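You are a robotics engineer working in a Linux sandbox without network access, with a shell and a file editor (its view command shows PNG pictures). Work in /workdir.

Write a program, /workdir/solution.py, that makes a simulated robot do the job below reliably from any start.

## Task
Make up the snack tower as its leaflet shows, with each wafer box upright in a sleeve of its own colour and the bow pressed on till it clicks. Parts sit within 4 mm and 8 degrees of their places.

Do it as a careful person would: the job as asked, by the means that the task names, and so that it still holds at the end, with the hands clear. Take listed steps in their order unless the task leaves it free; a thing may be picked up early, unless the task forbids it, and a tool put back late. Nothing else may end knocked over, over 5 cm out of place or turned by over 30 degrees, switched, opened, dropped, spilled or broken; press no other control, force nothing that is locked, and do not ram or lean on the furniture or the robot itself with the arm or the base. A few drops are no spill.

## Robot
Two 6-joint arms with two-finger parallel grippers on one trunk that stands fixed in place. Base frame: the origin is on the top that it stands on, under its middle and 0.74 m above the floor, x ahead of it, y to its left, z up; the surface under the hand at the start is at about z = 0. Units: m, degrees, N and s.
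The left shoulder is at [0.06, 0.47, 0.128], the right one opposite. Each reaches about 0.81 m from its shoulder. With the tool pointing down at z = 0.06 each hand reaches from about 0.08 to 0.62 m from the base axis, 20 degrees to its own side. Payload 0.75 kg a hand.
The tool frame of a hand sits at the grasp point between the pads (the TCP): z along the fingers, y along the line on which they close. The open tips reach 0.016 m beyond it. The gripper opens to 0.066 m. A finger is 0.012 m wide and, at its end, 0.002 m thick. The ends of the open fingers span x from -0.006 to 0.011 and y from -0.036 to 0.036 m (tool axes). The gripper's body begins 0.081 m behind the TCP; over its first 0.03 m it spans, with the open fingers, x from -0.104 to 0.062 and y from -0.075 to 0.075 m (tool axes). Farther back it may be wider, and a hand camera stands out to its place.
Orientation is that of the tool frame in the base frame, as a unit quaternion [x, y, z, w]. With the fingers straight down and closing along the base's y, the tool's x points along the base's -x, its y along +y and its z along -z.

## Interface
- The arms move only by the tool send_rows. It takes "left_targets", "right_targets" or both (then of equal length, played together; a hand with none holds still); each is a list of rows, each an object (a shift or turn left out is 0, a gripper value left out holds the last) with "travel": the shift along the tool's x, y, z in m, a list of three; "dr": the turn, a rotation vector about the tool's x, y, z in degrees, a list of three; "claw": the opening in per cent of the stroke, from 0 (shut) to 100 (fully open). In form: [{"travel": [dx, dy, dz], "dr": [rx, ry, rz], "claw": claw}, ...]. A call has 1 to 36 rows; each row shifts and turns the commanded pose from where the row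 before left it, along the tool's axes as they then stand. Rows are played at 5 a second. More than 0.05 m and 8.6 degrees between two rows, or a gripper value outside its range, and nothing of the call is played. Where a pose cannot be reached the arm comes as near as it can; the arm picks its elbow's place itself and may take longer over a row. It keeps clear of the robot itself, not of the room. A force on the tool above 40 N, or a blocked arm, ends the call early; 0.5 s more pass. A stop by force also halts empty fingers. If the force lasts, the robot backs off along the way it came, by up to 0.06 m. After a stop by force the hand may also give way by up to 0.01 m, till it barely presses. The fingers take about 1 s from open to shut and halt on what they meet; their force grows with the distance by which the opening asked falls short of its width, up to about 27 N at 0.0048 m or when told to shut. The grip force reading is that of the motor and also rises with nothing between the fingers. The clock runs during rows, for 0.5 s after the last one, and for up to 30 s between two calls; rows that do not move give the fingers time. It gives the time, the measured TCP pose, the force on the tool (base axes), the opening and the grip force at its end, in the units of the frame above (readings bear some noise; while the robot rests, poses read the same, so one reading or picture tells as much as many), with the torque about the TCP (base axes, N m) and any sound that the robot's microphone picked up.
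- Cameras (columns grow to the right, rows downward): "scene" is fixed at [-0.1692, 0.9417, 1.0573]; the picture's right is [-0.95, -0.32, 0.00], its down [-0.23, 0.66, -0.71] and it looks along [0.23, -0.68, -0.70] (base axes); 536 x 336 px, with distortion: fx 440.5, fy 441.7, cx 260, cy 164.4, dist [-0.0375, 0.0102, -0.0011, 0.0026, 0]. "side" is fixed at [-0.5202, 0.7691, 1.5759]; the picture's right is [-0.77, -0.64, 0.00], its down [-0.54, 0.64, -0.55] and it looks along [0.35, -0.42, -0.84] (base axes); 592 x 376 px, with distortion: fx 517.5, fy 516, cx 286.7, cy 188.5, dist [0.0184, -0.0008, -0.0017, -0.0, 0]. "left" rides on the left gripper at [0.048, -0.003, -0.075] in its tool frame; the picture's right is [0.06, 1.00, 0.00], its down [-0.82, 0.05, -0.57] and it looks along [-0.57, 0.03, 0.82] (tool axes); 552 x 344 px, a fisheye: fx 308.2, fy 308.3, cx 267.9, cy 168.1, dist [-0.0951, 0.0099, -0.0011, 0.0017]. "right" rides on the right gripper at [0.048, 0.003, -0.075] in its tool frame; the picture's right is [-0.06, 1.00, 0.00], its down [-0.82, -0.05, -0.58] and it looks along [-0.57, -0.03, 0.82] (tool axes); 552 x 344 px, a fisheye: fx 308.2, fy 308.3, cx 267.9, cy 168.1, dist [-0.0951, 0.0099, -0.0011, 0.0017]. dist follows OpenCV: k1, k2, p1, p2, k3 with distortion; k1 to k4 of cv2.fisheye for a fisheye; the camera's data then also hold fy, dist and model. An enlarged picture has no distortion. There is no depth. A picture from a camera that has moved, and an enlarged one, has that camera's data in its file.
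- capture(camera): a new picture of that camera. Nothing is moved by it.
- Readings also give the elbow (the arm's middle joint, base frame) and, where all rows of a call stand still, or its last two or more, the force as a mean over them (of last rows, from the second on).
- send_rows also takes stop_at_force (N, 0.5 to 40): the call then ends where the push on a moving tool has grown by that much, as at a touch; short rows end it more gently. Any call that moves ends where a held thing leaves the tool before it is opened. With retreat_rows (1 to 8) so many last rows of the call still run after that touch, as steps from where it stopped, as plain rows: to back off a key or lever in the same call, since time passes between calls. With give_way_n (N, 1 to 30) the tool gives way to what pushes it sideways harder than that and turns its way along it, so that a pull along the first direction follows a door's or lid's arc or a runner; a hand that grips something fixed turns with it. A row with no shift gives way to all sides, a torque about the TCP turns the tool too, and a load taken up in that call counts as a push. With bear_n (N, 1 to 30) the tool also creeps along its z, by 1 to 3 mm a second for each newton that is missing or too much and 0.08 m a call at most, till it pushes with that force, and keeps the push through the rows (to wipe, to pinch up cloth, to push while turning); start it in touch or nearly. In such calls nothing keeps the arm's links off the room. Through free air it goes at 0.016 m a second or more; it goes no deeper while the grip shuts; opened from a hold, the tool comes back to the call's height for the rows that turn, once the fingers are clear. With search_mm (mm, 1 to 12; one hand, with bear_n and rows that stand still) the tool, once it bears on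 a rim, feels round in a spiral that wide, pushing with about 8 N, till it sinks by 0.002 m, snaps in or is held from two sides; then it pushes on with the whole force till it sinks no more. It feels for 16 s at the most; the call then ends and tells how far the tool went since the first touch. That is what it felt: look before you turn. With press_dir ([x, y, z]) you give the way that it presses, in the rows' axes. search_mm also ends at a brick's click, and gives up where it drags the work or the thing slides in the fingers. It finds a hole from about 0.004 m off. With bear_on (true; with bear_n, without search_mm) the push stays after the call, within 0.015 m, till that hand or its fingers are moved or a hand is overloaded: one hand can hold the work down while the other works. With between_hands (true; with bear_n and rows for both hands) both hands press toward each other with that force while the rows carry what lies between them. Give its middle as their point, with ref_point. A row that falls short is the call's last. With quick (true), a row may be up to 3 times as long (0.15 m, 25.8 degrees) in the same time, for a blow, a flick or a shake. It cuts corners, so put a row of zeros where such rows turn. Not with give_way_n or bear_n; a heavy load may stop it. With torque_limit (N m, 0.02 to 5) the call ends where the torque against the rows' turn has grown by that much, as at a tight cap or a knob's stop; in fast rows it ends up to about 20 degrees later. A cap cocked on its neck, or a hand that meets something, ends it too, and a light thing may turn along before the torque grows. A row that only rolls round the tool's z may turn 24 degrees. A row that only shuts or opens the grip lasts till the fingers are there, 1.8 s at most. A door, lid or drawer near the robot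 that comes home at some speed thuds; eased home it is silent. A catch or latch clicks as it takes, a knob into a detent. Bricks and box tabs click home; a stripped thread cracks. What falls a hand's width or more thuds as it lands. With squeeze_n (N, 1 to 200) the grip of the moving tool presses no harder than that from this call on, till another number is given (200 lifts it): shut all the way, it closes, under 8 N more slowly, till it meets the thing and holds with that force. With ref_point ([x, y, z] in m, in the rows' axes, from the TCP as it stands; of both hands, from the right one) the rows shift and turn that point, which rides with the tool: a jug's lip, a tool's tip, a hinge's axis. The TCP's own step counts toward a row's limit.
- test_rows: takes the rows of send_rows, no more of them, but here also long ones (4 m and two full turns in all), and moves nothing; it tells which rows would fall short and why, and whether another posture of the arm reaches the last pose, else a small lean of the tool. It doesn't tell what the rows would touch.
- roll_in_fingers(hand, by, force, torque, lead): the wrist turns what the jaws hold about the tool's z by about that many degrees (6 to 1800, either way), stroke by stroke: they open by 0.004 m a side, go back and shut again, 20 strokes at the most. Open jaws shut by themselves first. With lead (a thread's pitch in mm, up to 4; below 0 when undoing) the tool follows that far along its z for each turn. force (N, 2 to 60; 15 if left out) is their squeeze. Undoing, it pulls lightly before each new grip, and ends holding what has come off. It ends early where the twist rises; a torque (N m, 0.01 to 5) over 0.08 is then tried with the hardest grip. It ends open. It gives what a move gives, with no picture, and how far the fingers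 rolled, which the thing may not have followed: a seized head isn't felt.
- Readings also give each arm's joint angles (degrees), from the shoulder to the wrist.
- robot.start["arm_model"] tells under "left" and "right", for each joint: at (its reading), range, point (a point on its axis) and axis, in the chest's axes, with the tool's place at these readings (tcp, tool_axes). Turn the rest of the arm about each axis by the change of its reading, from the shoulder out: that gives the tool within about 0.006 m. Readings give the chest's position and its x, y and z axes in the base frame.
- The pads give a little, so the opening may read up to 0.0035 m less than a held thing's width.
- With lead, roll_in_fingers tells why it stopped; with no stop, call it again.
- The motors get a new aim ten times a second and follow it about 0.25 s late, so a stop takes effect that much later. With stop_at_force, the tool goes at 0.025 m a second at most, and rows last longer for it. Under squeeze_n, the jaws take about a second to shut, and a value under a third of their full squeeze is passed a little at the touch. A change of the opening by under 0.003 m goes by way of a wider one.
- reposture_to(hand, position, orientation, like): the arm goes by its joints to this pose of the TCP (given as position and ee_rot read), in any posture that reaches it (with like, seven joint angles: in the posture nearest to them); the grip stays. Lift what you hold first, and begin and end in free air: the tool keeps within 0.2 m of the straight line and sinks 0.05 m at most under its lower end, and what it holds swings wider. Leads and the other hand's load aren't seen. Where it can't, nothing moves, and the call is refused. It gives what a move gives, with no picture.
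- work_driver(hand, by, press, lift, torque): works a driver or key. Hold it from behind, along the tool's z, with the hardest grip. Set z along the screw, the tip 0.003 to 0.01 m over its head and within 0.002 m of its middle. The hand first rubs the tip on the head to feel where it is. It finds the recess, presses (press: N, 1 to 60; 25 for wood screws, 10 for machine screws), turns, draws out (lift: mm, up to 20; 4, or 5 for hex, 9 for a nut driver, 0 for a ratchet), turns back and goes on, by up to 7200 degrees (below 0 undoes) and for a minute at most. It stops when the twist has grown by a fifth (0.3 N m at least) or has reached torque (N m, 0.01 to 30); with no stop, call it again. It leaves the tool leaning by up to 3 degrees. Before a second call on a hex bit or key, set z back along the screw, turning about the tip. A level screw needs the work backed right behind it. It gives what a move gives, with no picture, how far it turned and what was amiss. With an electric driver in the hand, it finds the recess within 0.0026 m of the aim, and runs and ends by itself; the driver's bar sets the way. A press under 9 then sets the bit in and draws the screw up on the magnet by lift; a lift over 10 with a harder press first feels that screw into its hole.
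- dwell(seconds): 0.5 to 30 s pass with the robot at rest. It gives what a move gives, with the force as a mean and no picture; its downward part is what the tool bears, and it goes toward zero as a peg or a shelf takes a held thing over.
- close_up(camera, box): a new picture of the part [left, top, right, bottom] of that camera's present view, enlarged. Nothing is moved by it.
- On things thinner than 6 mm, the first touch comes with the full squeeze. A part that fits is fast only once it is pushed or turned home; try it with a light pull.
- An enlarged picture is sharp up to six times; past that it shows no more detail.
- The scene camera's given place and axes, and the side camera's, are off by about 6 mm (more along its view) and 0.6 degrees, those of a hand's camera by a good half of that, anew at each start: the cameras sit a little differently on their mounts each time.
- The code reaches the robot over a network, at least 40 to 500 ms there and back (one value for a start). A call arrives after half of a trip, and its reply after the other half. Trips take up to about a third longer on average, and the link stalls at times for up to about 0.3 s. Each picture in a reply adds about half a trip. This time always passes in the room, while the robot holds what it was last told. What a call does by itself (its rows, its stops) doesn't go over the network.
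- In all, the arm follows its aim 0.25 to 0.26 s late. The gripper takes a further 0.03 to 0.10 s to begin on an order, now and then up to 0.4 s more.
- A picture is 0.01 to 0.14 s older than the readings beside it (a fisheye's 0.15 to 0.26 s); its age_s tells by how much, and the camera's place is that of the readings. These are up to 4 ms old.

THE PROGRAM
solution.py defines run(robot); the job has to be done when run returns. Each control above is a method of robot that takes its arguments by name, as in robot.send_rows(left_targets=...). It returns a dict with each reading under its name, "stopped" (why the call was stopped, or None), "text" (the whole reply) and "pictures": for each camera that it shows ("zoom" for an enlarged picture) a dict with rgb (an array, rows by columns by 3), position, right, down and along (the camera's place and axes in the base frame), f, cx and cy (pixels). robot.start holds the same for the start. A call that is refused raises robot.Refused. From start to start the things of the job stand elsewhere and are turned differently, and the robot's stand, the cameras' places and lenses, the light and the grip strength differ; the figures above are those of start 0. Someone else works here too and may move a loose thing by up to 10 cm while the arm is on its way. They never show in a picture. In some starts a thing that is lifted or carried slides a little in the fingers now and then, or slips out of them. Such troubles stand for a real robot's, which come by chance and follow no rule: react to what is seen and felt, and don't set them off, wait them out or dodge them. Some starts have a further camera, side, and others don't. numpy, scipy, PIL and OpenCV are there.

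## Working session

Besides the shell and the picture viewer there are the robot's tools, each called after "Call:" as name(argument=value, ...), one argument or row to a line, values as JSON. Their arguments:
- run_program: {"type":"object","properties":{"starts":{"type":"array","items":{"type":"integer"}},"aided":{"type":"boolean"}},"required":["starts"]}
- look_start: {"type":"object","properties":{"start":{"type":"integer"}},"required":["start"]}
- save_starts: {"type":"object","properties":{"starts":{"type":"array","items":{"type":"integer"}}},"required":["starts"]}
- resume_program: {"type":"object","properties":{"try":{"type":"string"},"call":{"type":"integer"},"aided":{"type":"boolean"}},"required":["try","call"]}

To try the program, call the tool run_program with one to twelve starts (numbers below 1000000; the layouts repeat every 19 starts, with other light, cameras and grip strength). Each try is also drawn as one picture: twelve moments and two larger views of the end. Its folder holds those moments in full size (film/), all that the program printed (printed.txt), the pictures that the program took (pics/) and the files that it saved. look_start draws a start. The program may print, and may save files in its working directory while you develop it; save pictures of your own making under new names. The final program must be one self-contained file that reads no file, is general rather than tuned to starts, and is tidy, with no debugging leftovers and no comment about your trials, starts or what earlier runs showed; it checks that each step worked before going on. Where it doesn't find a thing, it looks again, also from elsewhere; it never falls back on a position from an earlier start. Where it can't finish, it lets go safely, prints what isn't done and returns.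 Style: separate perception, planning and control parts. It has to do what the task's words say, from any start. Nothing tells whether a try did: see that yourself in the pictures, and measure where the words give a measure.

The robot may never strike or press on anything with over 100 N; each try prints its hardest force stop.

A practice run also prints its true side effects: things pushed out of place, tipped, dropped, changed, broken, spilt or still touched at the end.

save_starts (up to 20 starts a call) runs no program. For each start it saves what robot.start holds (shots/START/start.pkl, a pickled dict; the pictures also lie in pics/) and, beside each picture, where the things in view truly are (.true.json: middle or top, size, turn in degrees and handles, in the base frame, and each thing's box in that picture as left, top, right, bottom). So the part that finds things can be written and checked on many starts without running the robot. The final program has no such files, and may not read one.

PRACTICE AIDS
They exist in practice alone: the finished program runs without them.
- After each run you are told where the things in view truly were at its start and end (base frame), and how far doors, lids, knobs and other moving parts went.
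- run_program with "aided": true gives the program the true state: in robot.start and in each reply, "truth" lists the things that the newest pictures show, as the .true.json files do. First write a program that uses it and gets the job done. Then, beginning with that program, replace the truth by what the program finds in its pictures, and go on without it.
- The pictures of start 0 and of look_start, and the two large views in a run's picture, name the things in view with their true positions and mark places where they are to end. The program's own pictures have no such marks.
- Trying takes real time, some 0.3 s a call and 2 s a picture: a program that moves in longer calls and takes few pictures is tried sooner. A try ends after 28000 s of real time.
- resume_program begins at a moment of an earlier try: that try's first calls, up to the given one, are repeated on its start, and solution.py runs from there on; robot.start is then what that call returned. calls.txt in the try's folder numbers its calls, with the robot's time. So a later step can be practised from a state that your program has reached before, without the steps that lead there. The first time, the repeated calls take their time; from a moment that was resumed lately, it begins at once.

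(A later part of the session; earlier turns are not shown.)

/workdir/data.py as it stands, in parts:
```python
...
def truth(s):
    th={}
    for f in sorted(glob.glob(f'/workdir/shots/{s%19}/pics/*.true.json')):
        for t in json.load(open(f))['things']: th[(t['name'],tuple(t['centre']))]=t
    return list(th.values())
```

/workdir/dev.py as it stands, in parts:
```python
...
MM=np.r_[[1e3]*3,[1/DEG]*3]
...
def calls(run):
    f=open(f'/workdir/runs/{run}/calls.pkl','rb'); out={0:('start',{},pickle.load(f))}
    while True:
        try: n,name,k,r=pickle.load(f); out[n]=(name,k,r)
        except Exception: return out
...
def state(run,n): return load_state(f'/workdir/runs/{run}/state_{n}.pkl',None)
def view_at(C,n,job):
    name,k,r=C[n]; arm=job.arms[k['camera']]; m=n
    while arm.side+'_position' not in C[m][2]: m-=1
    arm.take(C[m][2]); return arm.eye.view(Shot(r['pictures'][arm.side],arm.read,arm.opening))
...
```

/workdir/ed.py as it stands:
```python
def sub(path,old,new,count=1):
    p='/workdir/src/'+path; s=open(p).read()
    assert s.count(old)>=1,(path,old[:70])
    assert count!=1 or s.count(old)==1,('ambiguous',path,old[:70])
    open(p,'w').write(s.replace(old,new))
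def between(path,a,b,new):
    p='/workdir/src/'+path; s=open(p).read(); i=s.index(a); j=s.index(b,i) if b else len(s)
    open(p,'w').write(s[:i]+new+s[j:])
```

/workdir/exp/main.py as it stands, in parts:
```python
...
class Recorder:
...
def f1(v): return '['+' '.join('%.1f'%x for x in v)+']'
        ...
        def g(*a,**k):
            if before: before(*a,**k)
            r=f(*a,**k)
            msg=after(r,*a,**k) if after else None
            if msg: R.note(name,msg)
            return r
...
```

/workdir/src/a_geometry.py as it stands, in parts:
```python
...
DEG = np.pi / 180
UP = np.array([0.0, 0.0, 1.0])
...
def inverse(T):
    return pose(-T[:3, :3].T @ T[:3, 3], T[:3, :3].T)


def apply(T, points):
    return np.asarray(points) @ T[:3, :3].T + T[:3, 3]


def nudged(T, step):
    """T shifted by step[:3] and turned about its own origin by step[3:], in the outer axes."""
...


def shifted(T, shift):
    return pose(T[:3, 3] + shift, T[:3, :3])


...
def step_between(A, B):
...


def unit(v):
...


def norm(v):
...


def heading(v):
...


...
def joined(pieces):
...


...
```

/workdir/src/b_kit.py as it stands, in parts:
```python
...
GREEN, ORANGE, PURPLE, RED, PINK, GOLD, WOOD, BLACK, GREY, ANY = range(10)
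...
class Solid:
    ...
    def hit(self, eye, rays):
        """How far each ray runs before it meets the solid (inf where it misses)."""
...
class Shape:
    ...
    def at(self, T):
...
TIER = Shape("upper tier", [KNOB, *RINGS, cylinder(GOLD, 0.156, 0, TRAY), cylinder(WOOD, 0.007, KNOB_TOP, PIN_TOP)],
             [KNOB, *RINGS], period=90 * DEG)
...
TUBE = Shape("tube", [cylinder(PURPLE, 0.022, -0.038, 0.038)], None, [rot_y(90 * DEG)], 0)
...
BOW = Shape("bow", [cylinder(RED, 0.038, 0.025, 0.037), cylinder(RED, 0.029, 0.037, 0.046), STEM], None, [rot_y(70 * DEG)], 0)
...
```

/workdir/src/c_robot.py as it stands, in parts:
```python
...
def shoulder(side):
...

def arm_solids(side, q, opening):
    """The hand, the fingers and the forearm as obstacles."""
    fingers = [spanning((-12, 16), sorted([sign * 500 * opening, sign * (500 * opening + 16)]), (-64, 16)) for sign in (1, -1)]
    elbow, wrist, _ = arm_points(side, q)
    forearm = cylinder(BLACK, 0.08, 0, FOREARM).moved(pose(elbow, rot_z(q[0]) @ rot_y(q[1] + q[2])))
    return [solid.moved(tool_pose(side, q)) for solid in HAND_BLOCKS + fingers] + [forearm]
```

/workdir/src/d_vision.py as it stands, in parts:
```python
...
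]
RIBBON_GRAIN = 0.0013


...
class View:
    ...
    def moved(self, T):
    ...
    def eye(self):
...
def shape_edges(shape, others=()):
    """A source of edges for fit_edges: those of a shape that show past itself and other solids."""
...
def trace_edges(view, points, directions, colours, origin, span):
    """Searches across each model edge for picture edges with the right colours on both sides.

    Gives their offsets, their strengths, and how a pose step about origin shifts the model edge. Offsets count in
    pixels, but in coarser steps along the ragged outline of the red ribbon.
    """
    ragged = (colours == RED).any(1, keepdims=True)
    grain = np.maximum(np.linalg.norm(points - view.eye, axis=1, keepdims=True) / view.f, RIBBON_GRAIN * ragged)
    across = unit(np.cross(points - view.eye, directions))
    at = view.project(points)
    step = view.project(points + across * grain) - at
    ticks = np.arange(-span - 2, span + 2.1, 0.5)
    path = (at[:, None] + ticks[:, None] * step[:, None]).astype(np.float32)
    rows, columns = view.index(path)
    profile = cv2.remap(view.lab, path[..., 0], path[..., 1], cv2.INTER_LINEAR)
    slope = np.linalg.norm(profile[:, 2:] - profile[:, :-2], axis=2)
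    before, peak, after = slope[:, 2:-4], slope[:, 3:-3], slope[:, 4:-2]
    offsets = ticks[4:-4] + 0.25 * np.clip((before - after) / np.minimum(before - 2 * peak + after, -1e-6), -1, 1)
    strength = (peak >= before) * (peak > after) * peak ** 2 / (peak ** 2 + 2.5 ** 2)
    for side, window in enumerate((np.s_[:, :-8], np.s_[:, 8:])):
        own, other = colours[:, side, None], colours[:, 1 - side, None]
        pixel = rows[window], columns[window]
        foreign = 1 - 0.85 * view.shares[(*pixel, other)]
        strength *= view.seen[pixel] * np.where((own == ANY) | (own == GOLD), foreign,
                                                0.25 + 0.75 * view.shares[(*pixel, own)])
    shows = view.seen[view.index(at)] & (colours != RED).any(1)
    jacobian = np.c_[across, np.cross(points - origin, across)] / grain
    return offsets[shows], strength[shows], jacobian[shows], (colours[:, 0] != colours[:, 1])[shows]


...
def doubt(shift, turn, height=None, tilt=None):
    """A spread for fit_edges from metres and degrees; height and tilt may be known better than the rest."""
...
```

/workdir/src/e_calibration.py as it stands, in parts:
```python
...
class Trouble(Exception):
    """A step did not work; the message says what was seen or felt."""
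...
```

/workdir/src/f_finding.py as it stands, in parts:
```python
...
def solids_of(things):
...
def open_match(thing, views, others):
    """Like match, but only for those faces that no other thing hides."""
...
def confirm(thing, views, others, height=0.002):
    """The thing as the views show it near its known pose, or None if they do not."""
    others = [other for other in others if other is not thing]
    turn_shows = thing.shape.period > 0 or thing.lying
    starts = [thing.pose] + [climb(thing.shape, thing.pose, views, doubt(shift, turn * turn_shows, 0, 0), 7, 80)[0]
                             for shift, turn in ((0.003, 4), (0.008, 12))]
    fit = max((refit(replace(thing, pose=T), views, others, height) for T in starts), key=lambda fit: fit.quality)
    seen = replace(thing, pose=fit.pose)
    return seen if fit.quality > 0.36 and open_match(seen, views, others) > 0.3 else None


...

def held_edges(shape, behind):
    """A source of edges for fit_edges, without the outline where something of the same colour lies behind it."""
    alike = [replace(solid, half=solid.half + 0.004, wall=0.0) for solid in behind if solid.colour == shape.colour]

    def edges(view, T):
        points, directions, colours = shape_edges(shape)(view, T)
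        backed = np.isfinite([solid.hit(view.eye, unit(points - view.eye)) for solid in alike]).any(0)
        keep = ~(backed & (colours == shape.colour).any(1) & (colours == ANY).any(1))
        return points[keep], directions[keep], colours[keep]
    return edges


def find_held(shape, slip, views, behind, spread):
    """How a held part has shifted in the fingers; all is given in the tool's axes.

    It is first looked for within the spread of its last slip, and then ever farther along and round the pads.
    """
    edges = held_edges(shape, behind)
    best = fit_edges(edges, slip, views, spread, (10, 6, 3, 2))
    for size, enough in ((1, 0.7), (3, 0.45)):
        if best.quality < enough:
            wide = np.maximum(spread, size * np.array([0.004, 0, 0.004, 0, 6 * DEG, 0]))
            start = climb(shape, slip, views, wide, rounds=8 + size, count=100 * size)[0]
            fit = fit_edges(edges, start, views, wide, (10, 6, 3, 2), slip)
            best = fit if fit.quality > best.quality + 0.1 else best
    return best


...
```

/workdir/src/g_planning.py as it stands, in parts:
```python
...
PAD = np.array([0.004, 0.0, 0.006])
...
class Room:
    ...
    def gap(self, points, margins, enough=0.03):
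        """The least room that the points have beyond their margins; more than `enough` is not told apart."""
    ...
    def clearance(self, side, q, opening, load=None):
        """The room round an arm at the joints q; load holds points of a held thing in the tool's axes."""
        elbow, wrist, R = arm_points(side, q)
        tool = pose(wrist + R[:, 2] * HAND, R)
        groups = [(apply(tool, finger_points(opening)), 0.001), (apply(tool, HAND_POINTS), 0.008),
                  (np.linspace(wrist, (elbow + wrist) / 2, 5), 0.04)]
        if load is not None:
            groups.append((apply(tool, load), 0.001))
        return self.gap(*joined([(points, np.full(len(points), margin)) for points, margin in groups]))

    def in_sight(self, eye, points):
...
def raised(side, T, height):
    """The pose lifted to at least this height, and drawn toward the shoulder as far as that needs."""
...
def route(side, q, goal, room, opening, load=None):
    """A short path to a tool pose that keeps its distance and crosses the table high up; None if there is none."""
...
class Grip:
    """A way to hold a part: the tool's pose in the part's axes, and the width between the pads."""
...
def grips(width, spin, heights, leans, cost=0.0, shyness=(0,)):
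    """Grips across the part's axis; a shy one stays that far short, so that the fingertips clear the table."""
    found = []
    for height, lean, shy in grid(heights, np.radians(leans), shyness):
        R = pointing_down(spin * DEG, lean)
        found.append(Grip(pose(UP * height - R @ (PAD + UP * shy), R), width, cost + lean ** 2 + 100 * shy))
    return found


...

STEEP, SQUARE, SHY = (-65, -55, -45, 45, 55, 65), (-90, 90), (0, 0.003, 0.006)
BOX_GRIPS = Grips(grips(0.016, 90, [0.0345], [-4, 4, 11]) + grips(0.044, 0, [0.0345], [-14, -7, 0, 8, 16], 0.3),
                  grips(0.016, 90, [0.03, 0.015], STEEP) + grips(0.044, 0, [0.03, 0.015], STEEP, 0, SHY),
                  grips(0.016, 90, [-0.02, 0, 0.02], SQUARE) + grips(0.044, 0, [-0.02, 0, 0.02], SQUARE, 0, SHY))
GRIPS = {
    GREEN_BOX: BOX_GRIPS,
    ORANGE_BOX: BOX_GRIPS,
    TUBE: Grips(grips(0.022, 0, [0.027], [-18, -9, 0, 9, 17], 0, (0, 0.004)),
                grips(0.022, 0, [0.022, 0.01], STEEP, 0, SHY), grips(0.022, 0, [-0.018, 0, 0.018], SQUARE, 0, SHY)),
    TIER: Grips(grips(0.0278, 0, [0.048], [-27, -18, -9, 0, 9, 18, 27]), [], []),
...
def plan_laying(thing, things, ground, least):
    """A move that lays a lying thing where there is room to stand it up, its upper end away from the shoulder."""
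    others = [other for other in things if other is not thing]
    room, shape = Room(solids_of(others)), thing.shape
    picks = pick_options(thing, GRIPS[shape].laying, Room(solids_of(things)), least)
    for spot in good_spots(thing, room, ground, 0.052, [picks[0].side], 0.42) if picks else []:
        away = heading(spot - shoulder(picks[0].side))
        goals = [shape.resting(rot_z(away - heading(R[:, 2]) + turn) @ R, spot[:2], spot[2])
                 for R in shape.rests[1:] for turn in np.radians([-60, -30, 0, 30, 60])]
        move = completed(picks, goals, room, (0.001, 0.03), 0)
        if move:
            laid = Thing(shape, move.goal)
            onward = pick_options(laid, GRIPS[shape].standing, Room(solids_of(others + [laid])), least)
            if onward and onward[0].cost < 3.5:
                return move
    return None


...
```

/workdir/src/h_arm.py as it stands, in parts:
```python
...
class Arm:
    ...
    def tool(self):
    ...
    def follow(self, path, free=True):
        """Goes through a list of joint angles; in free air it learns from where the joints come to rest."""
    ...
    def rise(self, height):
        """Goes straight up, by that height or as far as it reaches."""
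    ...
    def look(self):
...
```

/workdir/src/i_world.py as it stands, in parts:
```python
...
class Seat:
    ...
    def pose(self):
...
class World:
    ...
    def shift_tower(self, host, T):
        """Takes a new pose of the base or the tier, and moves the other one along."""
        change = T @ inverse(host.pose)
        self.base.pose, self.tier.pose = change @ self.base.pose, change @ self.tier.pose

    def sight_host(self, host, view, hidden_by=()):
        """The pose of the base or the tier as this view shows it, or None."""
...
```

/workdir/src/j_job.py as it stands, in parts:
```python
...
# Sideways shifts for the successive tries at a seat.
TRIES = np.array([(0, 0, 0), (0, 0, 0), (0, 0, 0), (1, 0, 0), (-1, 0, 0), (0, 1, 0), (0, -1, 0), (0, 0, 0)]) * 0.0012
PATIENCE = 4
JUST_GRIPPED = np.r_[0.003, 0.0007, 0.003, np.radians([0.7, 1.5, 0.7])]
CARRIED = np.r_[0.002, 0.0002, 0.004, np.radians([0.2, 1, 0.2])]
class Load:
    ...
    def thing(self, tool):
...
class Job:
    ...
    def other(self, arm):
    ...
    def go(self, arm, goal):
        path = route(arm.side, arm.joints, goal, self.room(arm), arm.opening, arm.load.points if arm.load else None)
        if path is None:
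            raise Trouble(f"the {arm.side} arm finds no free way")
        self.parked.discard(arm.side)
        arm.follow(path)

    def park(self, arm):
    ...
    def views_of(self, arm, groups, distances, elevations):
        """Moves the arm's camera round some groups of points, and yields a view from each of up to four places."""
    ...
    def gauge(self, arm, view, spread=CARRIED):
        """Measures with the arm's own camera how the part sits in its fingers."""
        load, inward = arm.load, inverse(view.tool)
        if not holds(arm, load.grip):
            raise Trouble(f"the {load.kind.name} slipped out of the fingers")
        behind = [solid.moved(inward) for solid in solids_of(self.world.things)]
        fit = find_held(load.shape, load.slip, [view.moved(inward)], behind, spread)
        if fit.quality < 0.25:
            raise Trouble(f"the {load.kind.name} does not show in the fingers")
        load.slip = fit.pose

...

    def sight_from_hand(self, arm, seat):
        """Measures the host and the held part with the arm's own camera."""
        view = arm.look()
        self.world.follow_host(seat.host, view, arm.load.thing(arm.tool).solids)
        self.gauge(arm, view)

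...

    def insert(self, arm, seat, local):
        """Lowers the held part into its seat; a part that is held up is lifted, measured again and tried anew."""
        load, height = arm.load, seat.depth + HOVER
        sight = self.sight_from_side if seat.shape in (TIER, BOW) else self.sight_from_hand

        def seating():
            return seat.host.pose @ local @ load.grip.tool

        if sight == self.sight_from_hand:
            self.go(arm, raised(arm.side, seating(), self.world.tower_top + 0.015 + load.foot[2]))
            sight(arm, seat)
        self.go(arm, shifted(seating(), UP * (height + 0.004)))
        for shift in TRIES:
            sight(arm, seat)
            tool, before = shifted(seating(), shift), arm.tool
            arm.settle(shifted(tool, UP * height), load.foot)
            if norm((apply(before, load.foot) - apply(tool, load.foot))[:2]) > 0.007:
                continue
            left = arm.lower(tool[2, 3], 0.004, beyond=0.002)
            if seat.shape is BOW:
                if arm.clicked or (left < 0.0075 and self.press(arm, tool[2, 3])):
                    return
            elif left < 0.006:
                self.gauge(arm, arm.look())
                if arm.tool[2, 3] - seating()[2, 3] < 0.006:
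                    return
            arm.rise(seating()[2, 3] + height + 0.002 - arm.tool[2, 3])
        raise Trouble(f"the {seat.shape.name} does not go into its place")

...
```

```bash
cd /workdir && export OMP_NUM_THREADS=1 OPENBLAS_NUM_THREADS=1 && python3 - <<'E'
from ed import *
sub('i_world.py','''        change = T @ inverse(host.pose)
''','''        change = T @ np.linalg.inv(host.pose)
''')
# tinted purple
sub('d_vision.py','''RIBBON_GRAIN = 0.0013
''','''# The colour that each one may also take on: purple turns pink in the light that the gold tray throws back.
TINTED = np.array([PINK if colour == PURPLE else colour for colour in range(ANY + 1)])
RIBBON_GRAIN = 0.0013
''')
sub('d_vision.py','''        strength *= view.seen[pixel] * np.where((own == ANY) | (own == GOLD), foreign,
                                                0.25 + 0.75 * view.shares[(*pixel, own)])
''','''        native = 0.25 + 0.75 * np.maximum(view.shares[(*pixel, own)], view.shares[(*pixel, TINTED[own])])
        strength *= view.seen[pixel] * np.where((own == ANY) | (own == GOLD), foreign, native)
''')
between('f_finding.py','def held_edges(','def find_held(','''def held_edges(shape, around_it):
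    """A source of edges for fit_edges, without those that other solids hide or back with the same colour."""
    alike = [replace(solid, half=solid.half + 0.004, wall=0.0) for solid in around_it
             if solid.colour in (shape.colour, TINTED[shape.colour])]
    hiding = [replace(solid, half=solid.half + 0.002) for solid in around_it if solid.colour == RED]

    def edges(view, T):
        points, directions, colours = shape_edges(shape, hiding)(view, T)
        backed = np.isfinite([solid.hit(view.eye, unit(points - view.eye)) for solid in alike]).any(0)
        keep = ~(backed & (colours == shape.colour).any(1) & (colours == ANY).any(1))
        return points[keep], directions[keep], colours[keep]
    return edges


''')
sub('f_finding.py','def find_held(shape, slip, views, behind, spread):','def find_held(shape, slip, views, around_it, spread):')
sub('f_finding.py','edges = held_edges(shape, behind)','edges = held_edges(shape, around_it)')
sub('f_finding.py','''    return seen if fit.quality > 0.36 and open_match(seen, views, others) > 0.3 else None
''','''    return seen if fit.quality > 0.3 and fit.quality + 0.4 * open_match(seen, views, others) > 0.55 else None
''')
# robot body
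sub('c_robot.py','''def arm_solids(''','''def body_gap(side, tool):
    """How far a tool pose is from those that the robot refuses as too near to its own body."""
    points = apply(tool, [(0, -0.075, -0.065), (0, 0, -0.065), (0, 0.075, -0.065), (0, 0, -0.035)])
    feet = np.array([shoulder(side) * [1, 1, 0]] * 3 + [np.zeros(3)])
    nearest = feet + np.outer(np.minimum(points[:, 2], [0.064, 0.064, 0.064, 0.13]), UP)
    return (np.linalg.norm(points - nearest, axis=1) - [0.128, 0.153, 0.128, 0.1]).min()


def arm_solids(''')
sub('g_planning.py','''        return self.gap(*joined([(points, np.full(len(points), margin)) for points, margin in groups]))
''','''        gap = self.gap(*joined([(points, np.full(len(points), margin)) for points, margin in groups]))
        return min(gap, body_gap(side, tool))
''')
sub('g_planning.py','''STEEP, SQUARE, SHY = (-65, -55, -45, 45, 55, 65), (-90, 90), (0, 0.003, 0.006)
''','''STEEP, SQUARE, SHY = (-65, -55, -45, 45, 55, 65), (-120, -90, -65, 65, 90, 120), (0, 0.003, 0.006)
ALONG = np.array([-1, -0.5, 0, 0.5, 1])
''')
sub('g_planning.py','''grips(0.016, 90, [-0.02, 0, 0.02], SQUARE) + grips(0.044, 0, [-0.02, 0, 0.02], SQUARE, 0, SHY))''','''grips(0.016, 90, 0.032 * ALONG, SQUARE) + grips(0.044, 0, 0.032 * ALONG, SQUARE, 0, SHY))''')
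sub('g_planning.py','''grips(0.022, 0, [-0.018, 0, 0.018], SQUARE, 0, SHY)),''','''grips(0.022, 0, 0.024 * ALONG, SQUARE, 0, SHY)),''')
sub('g_planning.py','''        found.append(Grip(pose(UP * height - R @ (PAD + UP * shy), R), width, cost + lean ** 2 + 100 * shy))
''','''        awkward = min(lean ** 2, 0.7 + 10 * abs(height))
        found.append(Grip(pose(UP * height - R @ (PAD + UP * shy), R), width, cost + awkward + 100 * shy))
''')
sub('g_planning.py','for turn in np.radians([-60, -30, 0, 30, 60])]','for turn in np.radians([-90, -60, -30, 0, 30, 60, 90])]')
# job
sub('j_job.py','''        path = route(arm.side, arm.joints, goal, self.room(arm), arm.opening, arm.load.points if arm.load else None)
        if path is None:
            raise Trouble(f"the {arm.side} arm finds no free way")
        self.parked.discard(arm.side)
        arm.follow(path)
''','''        """Takes the arm to a tool pose by a free way; a hand that is down among things first rises out of them."""
        room, load = self.room(arm), arm.load.points if arm.load else None
        self.parked.discard(arm.side)
        if room.clearance(arm.side, arm.joints, arm.opening, load) < -0.002 and arm.tool[2, 3] < 0.24:
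            arm.rise(0.04)
        path = route(arm.side, arm.joints, goal, room, arm.opening, load)
        if path is None:
            raise Trouble(f"the {arm.side} arm finds no free way")
        arm.follow(path)
''')
between('j_job.py','    def sight_from_hand(','    def insert(','''    def sight(self, arm, seat):
        """Measures the held part and its host: with the arm's own camera where that shows both."""
        view = arm.look()
        held = arm.load.thing(arm.tool)
        seen = None if seat.shape in (TIER, BOW) else self.world.sight_host(seat.host, view, held.solids)
        if seen is not None:
            self.world.shift_tower(seat.host, seen)
        self.gauge(arm, view)
        if seen is None:
            self.sight_from_side(arm, seat)

    def sight_from_side(self, arm, seat):
        """Measures the held part against its host with the other arm's camera, from two sides."""
        load, host, views, inward = arm.load, seat.host, [], inverse(arm.tool)
        held, foot = load.thing(arm.tool), load.foot
        points = apply(held.pose, held.shape.corners)
        groups = [points[points[:, 2] < points[:, 2].min() + 0.026], apply(host.pose, host.shape.points[::2])]
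        for view in self.views_of(self.other(arm), groups, (0.17, 0.21, 0.25, 0.29), (18, 28, 38)):
            seen = self.world.sight_host(host, view, held.solids + arm.solids)
            if seen is not None:
                views.append(view.moved(inward @ host.pose @ inverse(seen)))
            if len(views) == 2:
                break
        around_it = [solid.moved(inward) for solid in solids_of(self.world.tower)]
        fit = find_held(load.shape, load.slip, views, around_it, doubt(0.003, 2))
        if fit.quality < 0.3:
            raise Trouble(f"the {host.shape.name} and the {load.kind.name} do not show from the side")
        load.slip = fit.pose
        miss = load.foot - foot
        load.slip = shifted(load.slip, -miss)
        self.world.shift_tower(host, shifted(host.pose, -arm.tool[:3, :3] @ miss))

''')
sub('j_job.py','''        sight = self.sight_from_side if seat.shape in (TIER, BOW) else self.sight_from_hand

''','''
''')
sub('j_job.py','''        if sight == self.sight_from_hand:
            self.go(arm, raised(arm.side, seating(), self.world.tower_top + 0.015 + load.foot[2]))
            sight(arm, seat)
''','''        if seat.shape not in (TIER, BOW):
            self.go(arm, raised(arm.side, seating(), self.world.tower_top + 0.015 + load.foot[2]))
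            self.sight(arm, seat)
''')
sub('j_job.py','''            sight(arm, seat)
            tool, before''','''            self.sight(arm, seat)
            tool, before''')
sub('j_job.py','''        behind = [solid.moved(inward) for solid in solids_of(self.world.things)]
        fit = find_held(load.shape, load.slip, [view.moved(inward)], behind, spread)
''','''        around_it = [solid.moved(inward) for solid in solids_of(self.world.things)]
        fit = find_held(load.shape, load.slip, [view.moved(inward)], around_it, spread)
''')
sub('j_job.py','''TRIES = np.array([(0, 0, 0), (0, 0, 0), (0, 0, 0), (1, 0, 0), (-1, 0, 0), (0, 1, 0), (0, -1, 0), (0, 0, 0)]) * 0.0012
''','''TRIES = 0.0012 * np.array([(0, 0, 0)] * 4 + [(1, 0, 0), (-1, 0, 0), (0, 1, 0), (0, -1, 0)] + [(0, 0, 0)] * 2)
''')
E
cat > t1.py <<'E'
exec(open('dev.py').read())
job=state('016_start44',68)
for t in job.world.loose:
    if t.lying: print(f1(t.middle*1e3),heading(t.pose[:,2])/DEG,[ (x['yaw'],x['tilt']) for x in truth(44) if norm(x['centre']-t.middle)<.02])
F=pickle.load(open('found.pkl','rb')) if 0 else None
# tube gauge
for run,st,ns,sl in (('016_start42',337,(348,350,352,361),[-0.5,-0.1,0.9,-0.8,-0.2,0]),('016_start50',325,(336,338,340,349),[-1.2,0,-1.4,0,0,0]),('016_start56',369,(380,382,384,393),[-.7,0,-2.7,0,-.5,0]),('016_start56',443,(453,455,457,470),[.5,0,-1.3,0,-.4,0])):
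    C=calls(run); job=state(run,st); w=job.world
    for h in('base','tier'):
        T=getattr(w,h).pose; u,_,vt=np.linalg.svd(T[:3,:3]); T[:3,:3]=u@vt
    lean={337:0,325:0,369:9,443:9}[st]; g=[g for g in GRIPS[TUBE].fitting if abs(np.arctan2(g.tool[2,0],-g.tool[2,2])/DEG-lean)<1][0]
    S=TUBE.moved(inverse(g.tool)); slip=nudged(np.eye(4),np.array(sl)/MM)
    for n in ns:
        v=view_at(C,n,job); inw=inverse(v.tool)
        if n!=ns[0]:
            s=w.sight_host(w.tier,v,S.at(v.tool@slip))
            if s is not None: w.shift_tower(w.tier,s)
        f=find_held(S,slip,[v.moved(inw)],[s.moved(inw) for s in solids_of(w.things)],JUST_GRIPPED if n==ns[0] else CARRIED); slip=f.pose
        print(run,n,'q%.2f n%d'%(f.quality,f.samples),f1(step_between(np.eye(4),slip)*MM),'foot',f1(apply(slip@inverse(g.tool),[0,0,-.038])*1e3))
E
python3 t1.py
```

```text
[541.0 243.4 6.9] 174.92355831830076 [(85.0, 90)]
[79.9 143.2 20.3] 0.5334643545150624 [(-89.0, 90)]
016_start42 348 q0.69 n5 [-0.3 -0.2 0.6 -0.8 -0.2 -0.0] foot [3.4 0.7 71.6]
016_start42 350 q0.71 n28 [-1.8 -0.2 2.4 -0.8 0.6 -0.0] foot [3.0 0.8 73.4]
016_start42 352 q0.65 n7 [-1.5 -0.2 2.1 -0.8 1.0 -0.0] foot [3.8 0.8 73.0]
016_start42 361 q0.78 n5 [-0.9 -0.2 1.9 -0.8 1.0 0.0] foot [4.4 0.8 72.8]
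016_start50 336 q0.70 n6 [-5.5 -0.5 1.0 -0.0 1.1 -0.0] foot [-0.1 -0.5 71.9]
016_start50 338 q0.45 n27 [-4.0 0.1 -0.8 -0.7 1.8 0.0] foot [2.3 0.9 70.1]
016_start50 340 q0.54 n9 [-4.0 -0.1 -0.5 -0.6 2.3 0.0] foot [2.8 0.6 70.3]
016_start50 349 q0.80 n6 [-4.4 -0.3 -0.1 -0.6 2.4 -0.0] foot [2.6 0.5 70.7]
016_start56 380 q0.78 n5 [0.2 0.4 -3.5 0.1 -0.6 0.0] foot [-6.7 0.3 66.6]
016_start56 382 q0.37 n31 [-1.4 0.3 -2.1 0.2 -0.8 0.1] foot [-8.5 -0.0 68.1]
016_start56 384 q0.55 n7 [-2.9 0.3 -0.5 0.2 -0.5 0.1] foot [-9.7 -0.0 69.7]
016_start56 393 q0.67 n5 [-3.0 0.3 -0.3 0.3 -0.4 0.1] foot [-9.6 -0.0 69.8]
016_start56 453 q0.70 n5 [0.9 -0.1 -2.2 -0.0 -0.2 -0.0] foot [-5.5 -0.1 68.0]
016_start56 455 q0.51 n32 [-1.9 -0.2 0.6 -0.1 1.0 -0.0] foot [-6.8 -0.2 70.9]
016_start56 457 q0.75 n5 [-3.6 -0.3 2.7 -0.1 1.2 -0.0] foot [-8.3 -0.2 73.1]
016_start56 470 q0.71 n6 [-6.7 -0.4 6.9 -0.1 10.0 -0.0] foot [-0.6 -0.3 77.1]
```

```bash
cd /workdir; ls; wc -l src/*.py; cat build.sh
```

```text
__pycache__
build.sh
cal.pkl
calib_tower.py
cols.py
data.py
dev.py
devlib.py
dump.py
ed.py
eng.py
errm.py
exp
fingerfit.py
found.pkl
pics
runs
shots
sight.pkl
solution.py
src
start0
stats.py
t1.py
t_b.py
t_bow.py
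t_cal.py
t_cal2.py
t_cal3.py
t_col.py
t_ctl.py
t_dims.py
t_find.py
t_plan.py
t_sync.py
t_tier.py
tower_fits.pkl
v
vis.py
  123 src/a_geometry.py
  179 src/b_kit.py
  102 src/c_robot.py
  273 src/d_vision.py
  113 src/e_calibration.py
  214 src/f_finding.py
  347 src/g_planning.py
  131 src/h_arm.py
  170 src/i_world.py
  381 src/j_job.py
 2033 total
#!/bin/bash
# usage: build.sh [STEPS] [RESUME]  -> solution.py (dev harness)
cd /workdir; cat src/[a-y]_*.py exp/main.py > solution.py; echo "STEPS=${1:-0}; RESUME=${2:-None}" >> solution.py; python3 -m py_compile solution.py && wc -l solution.py
```

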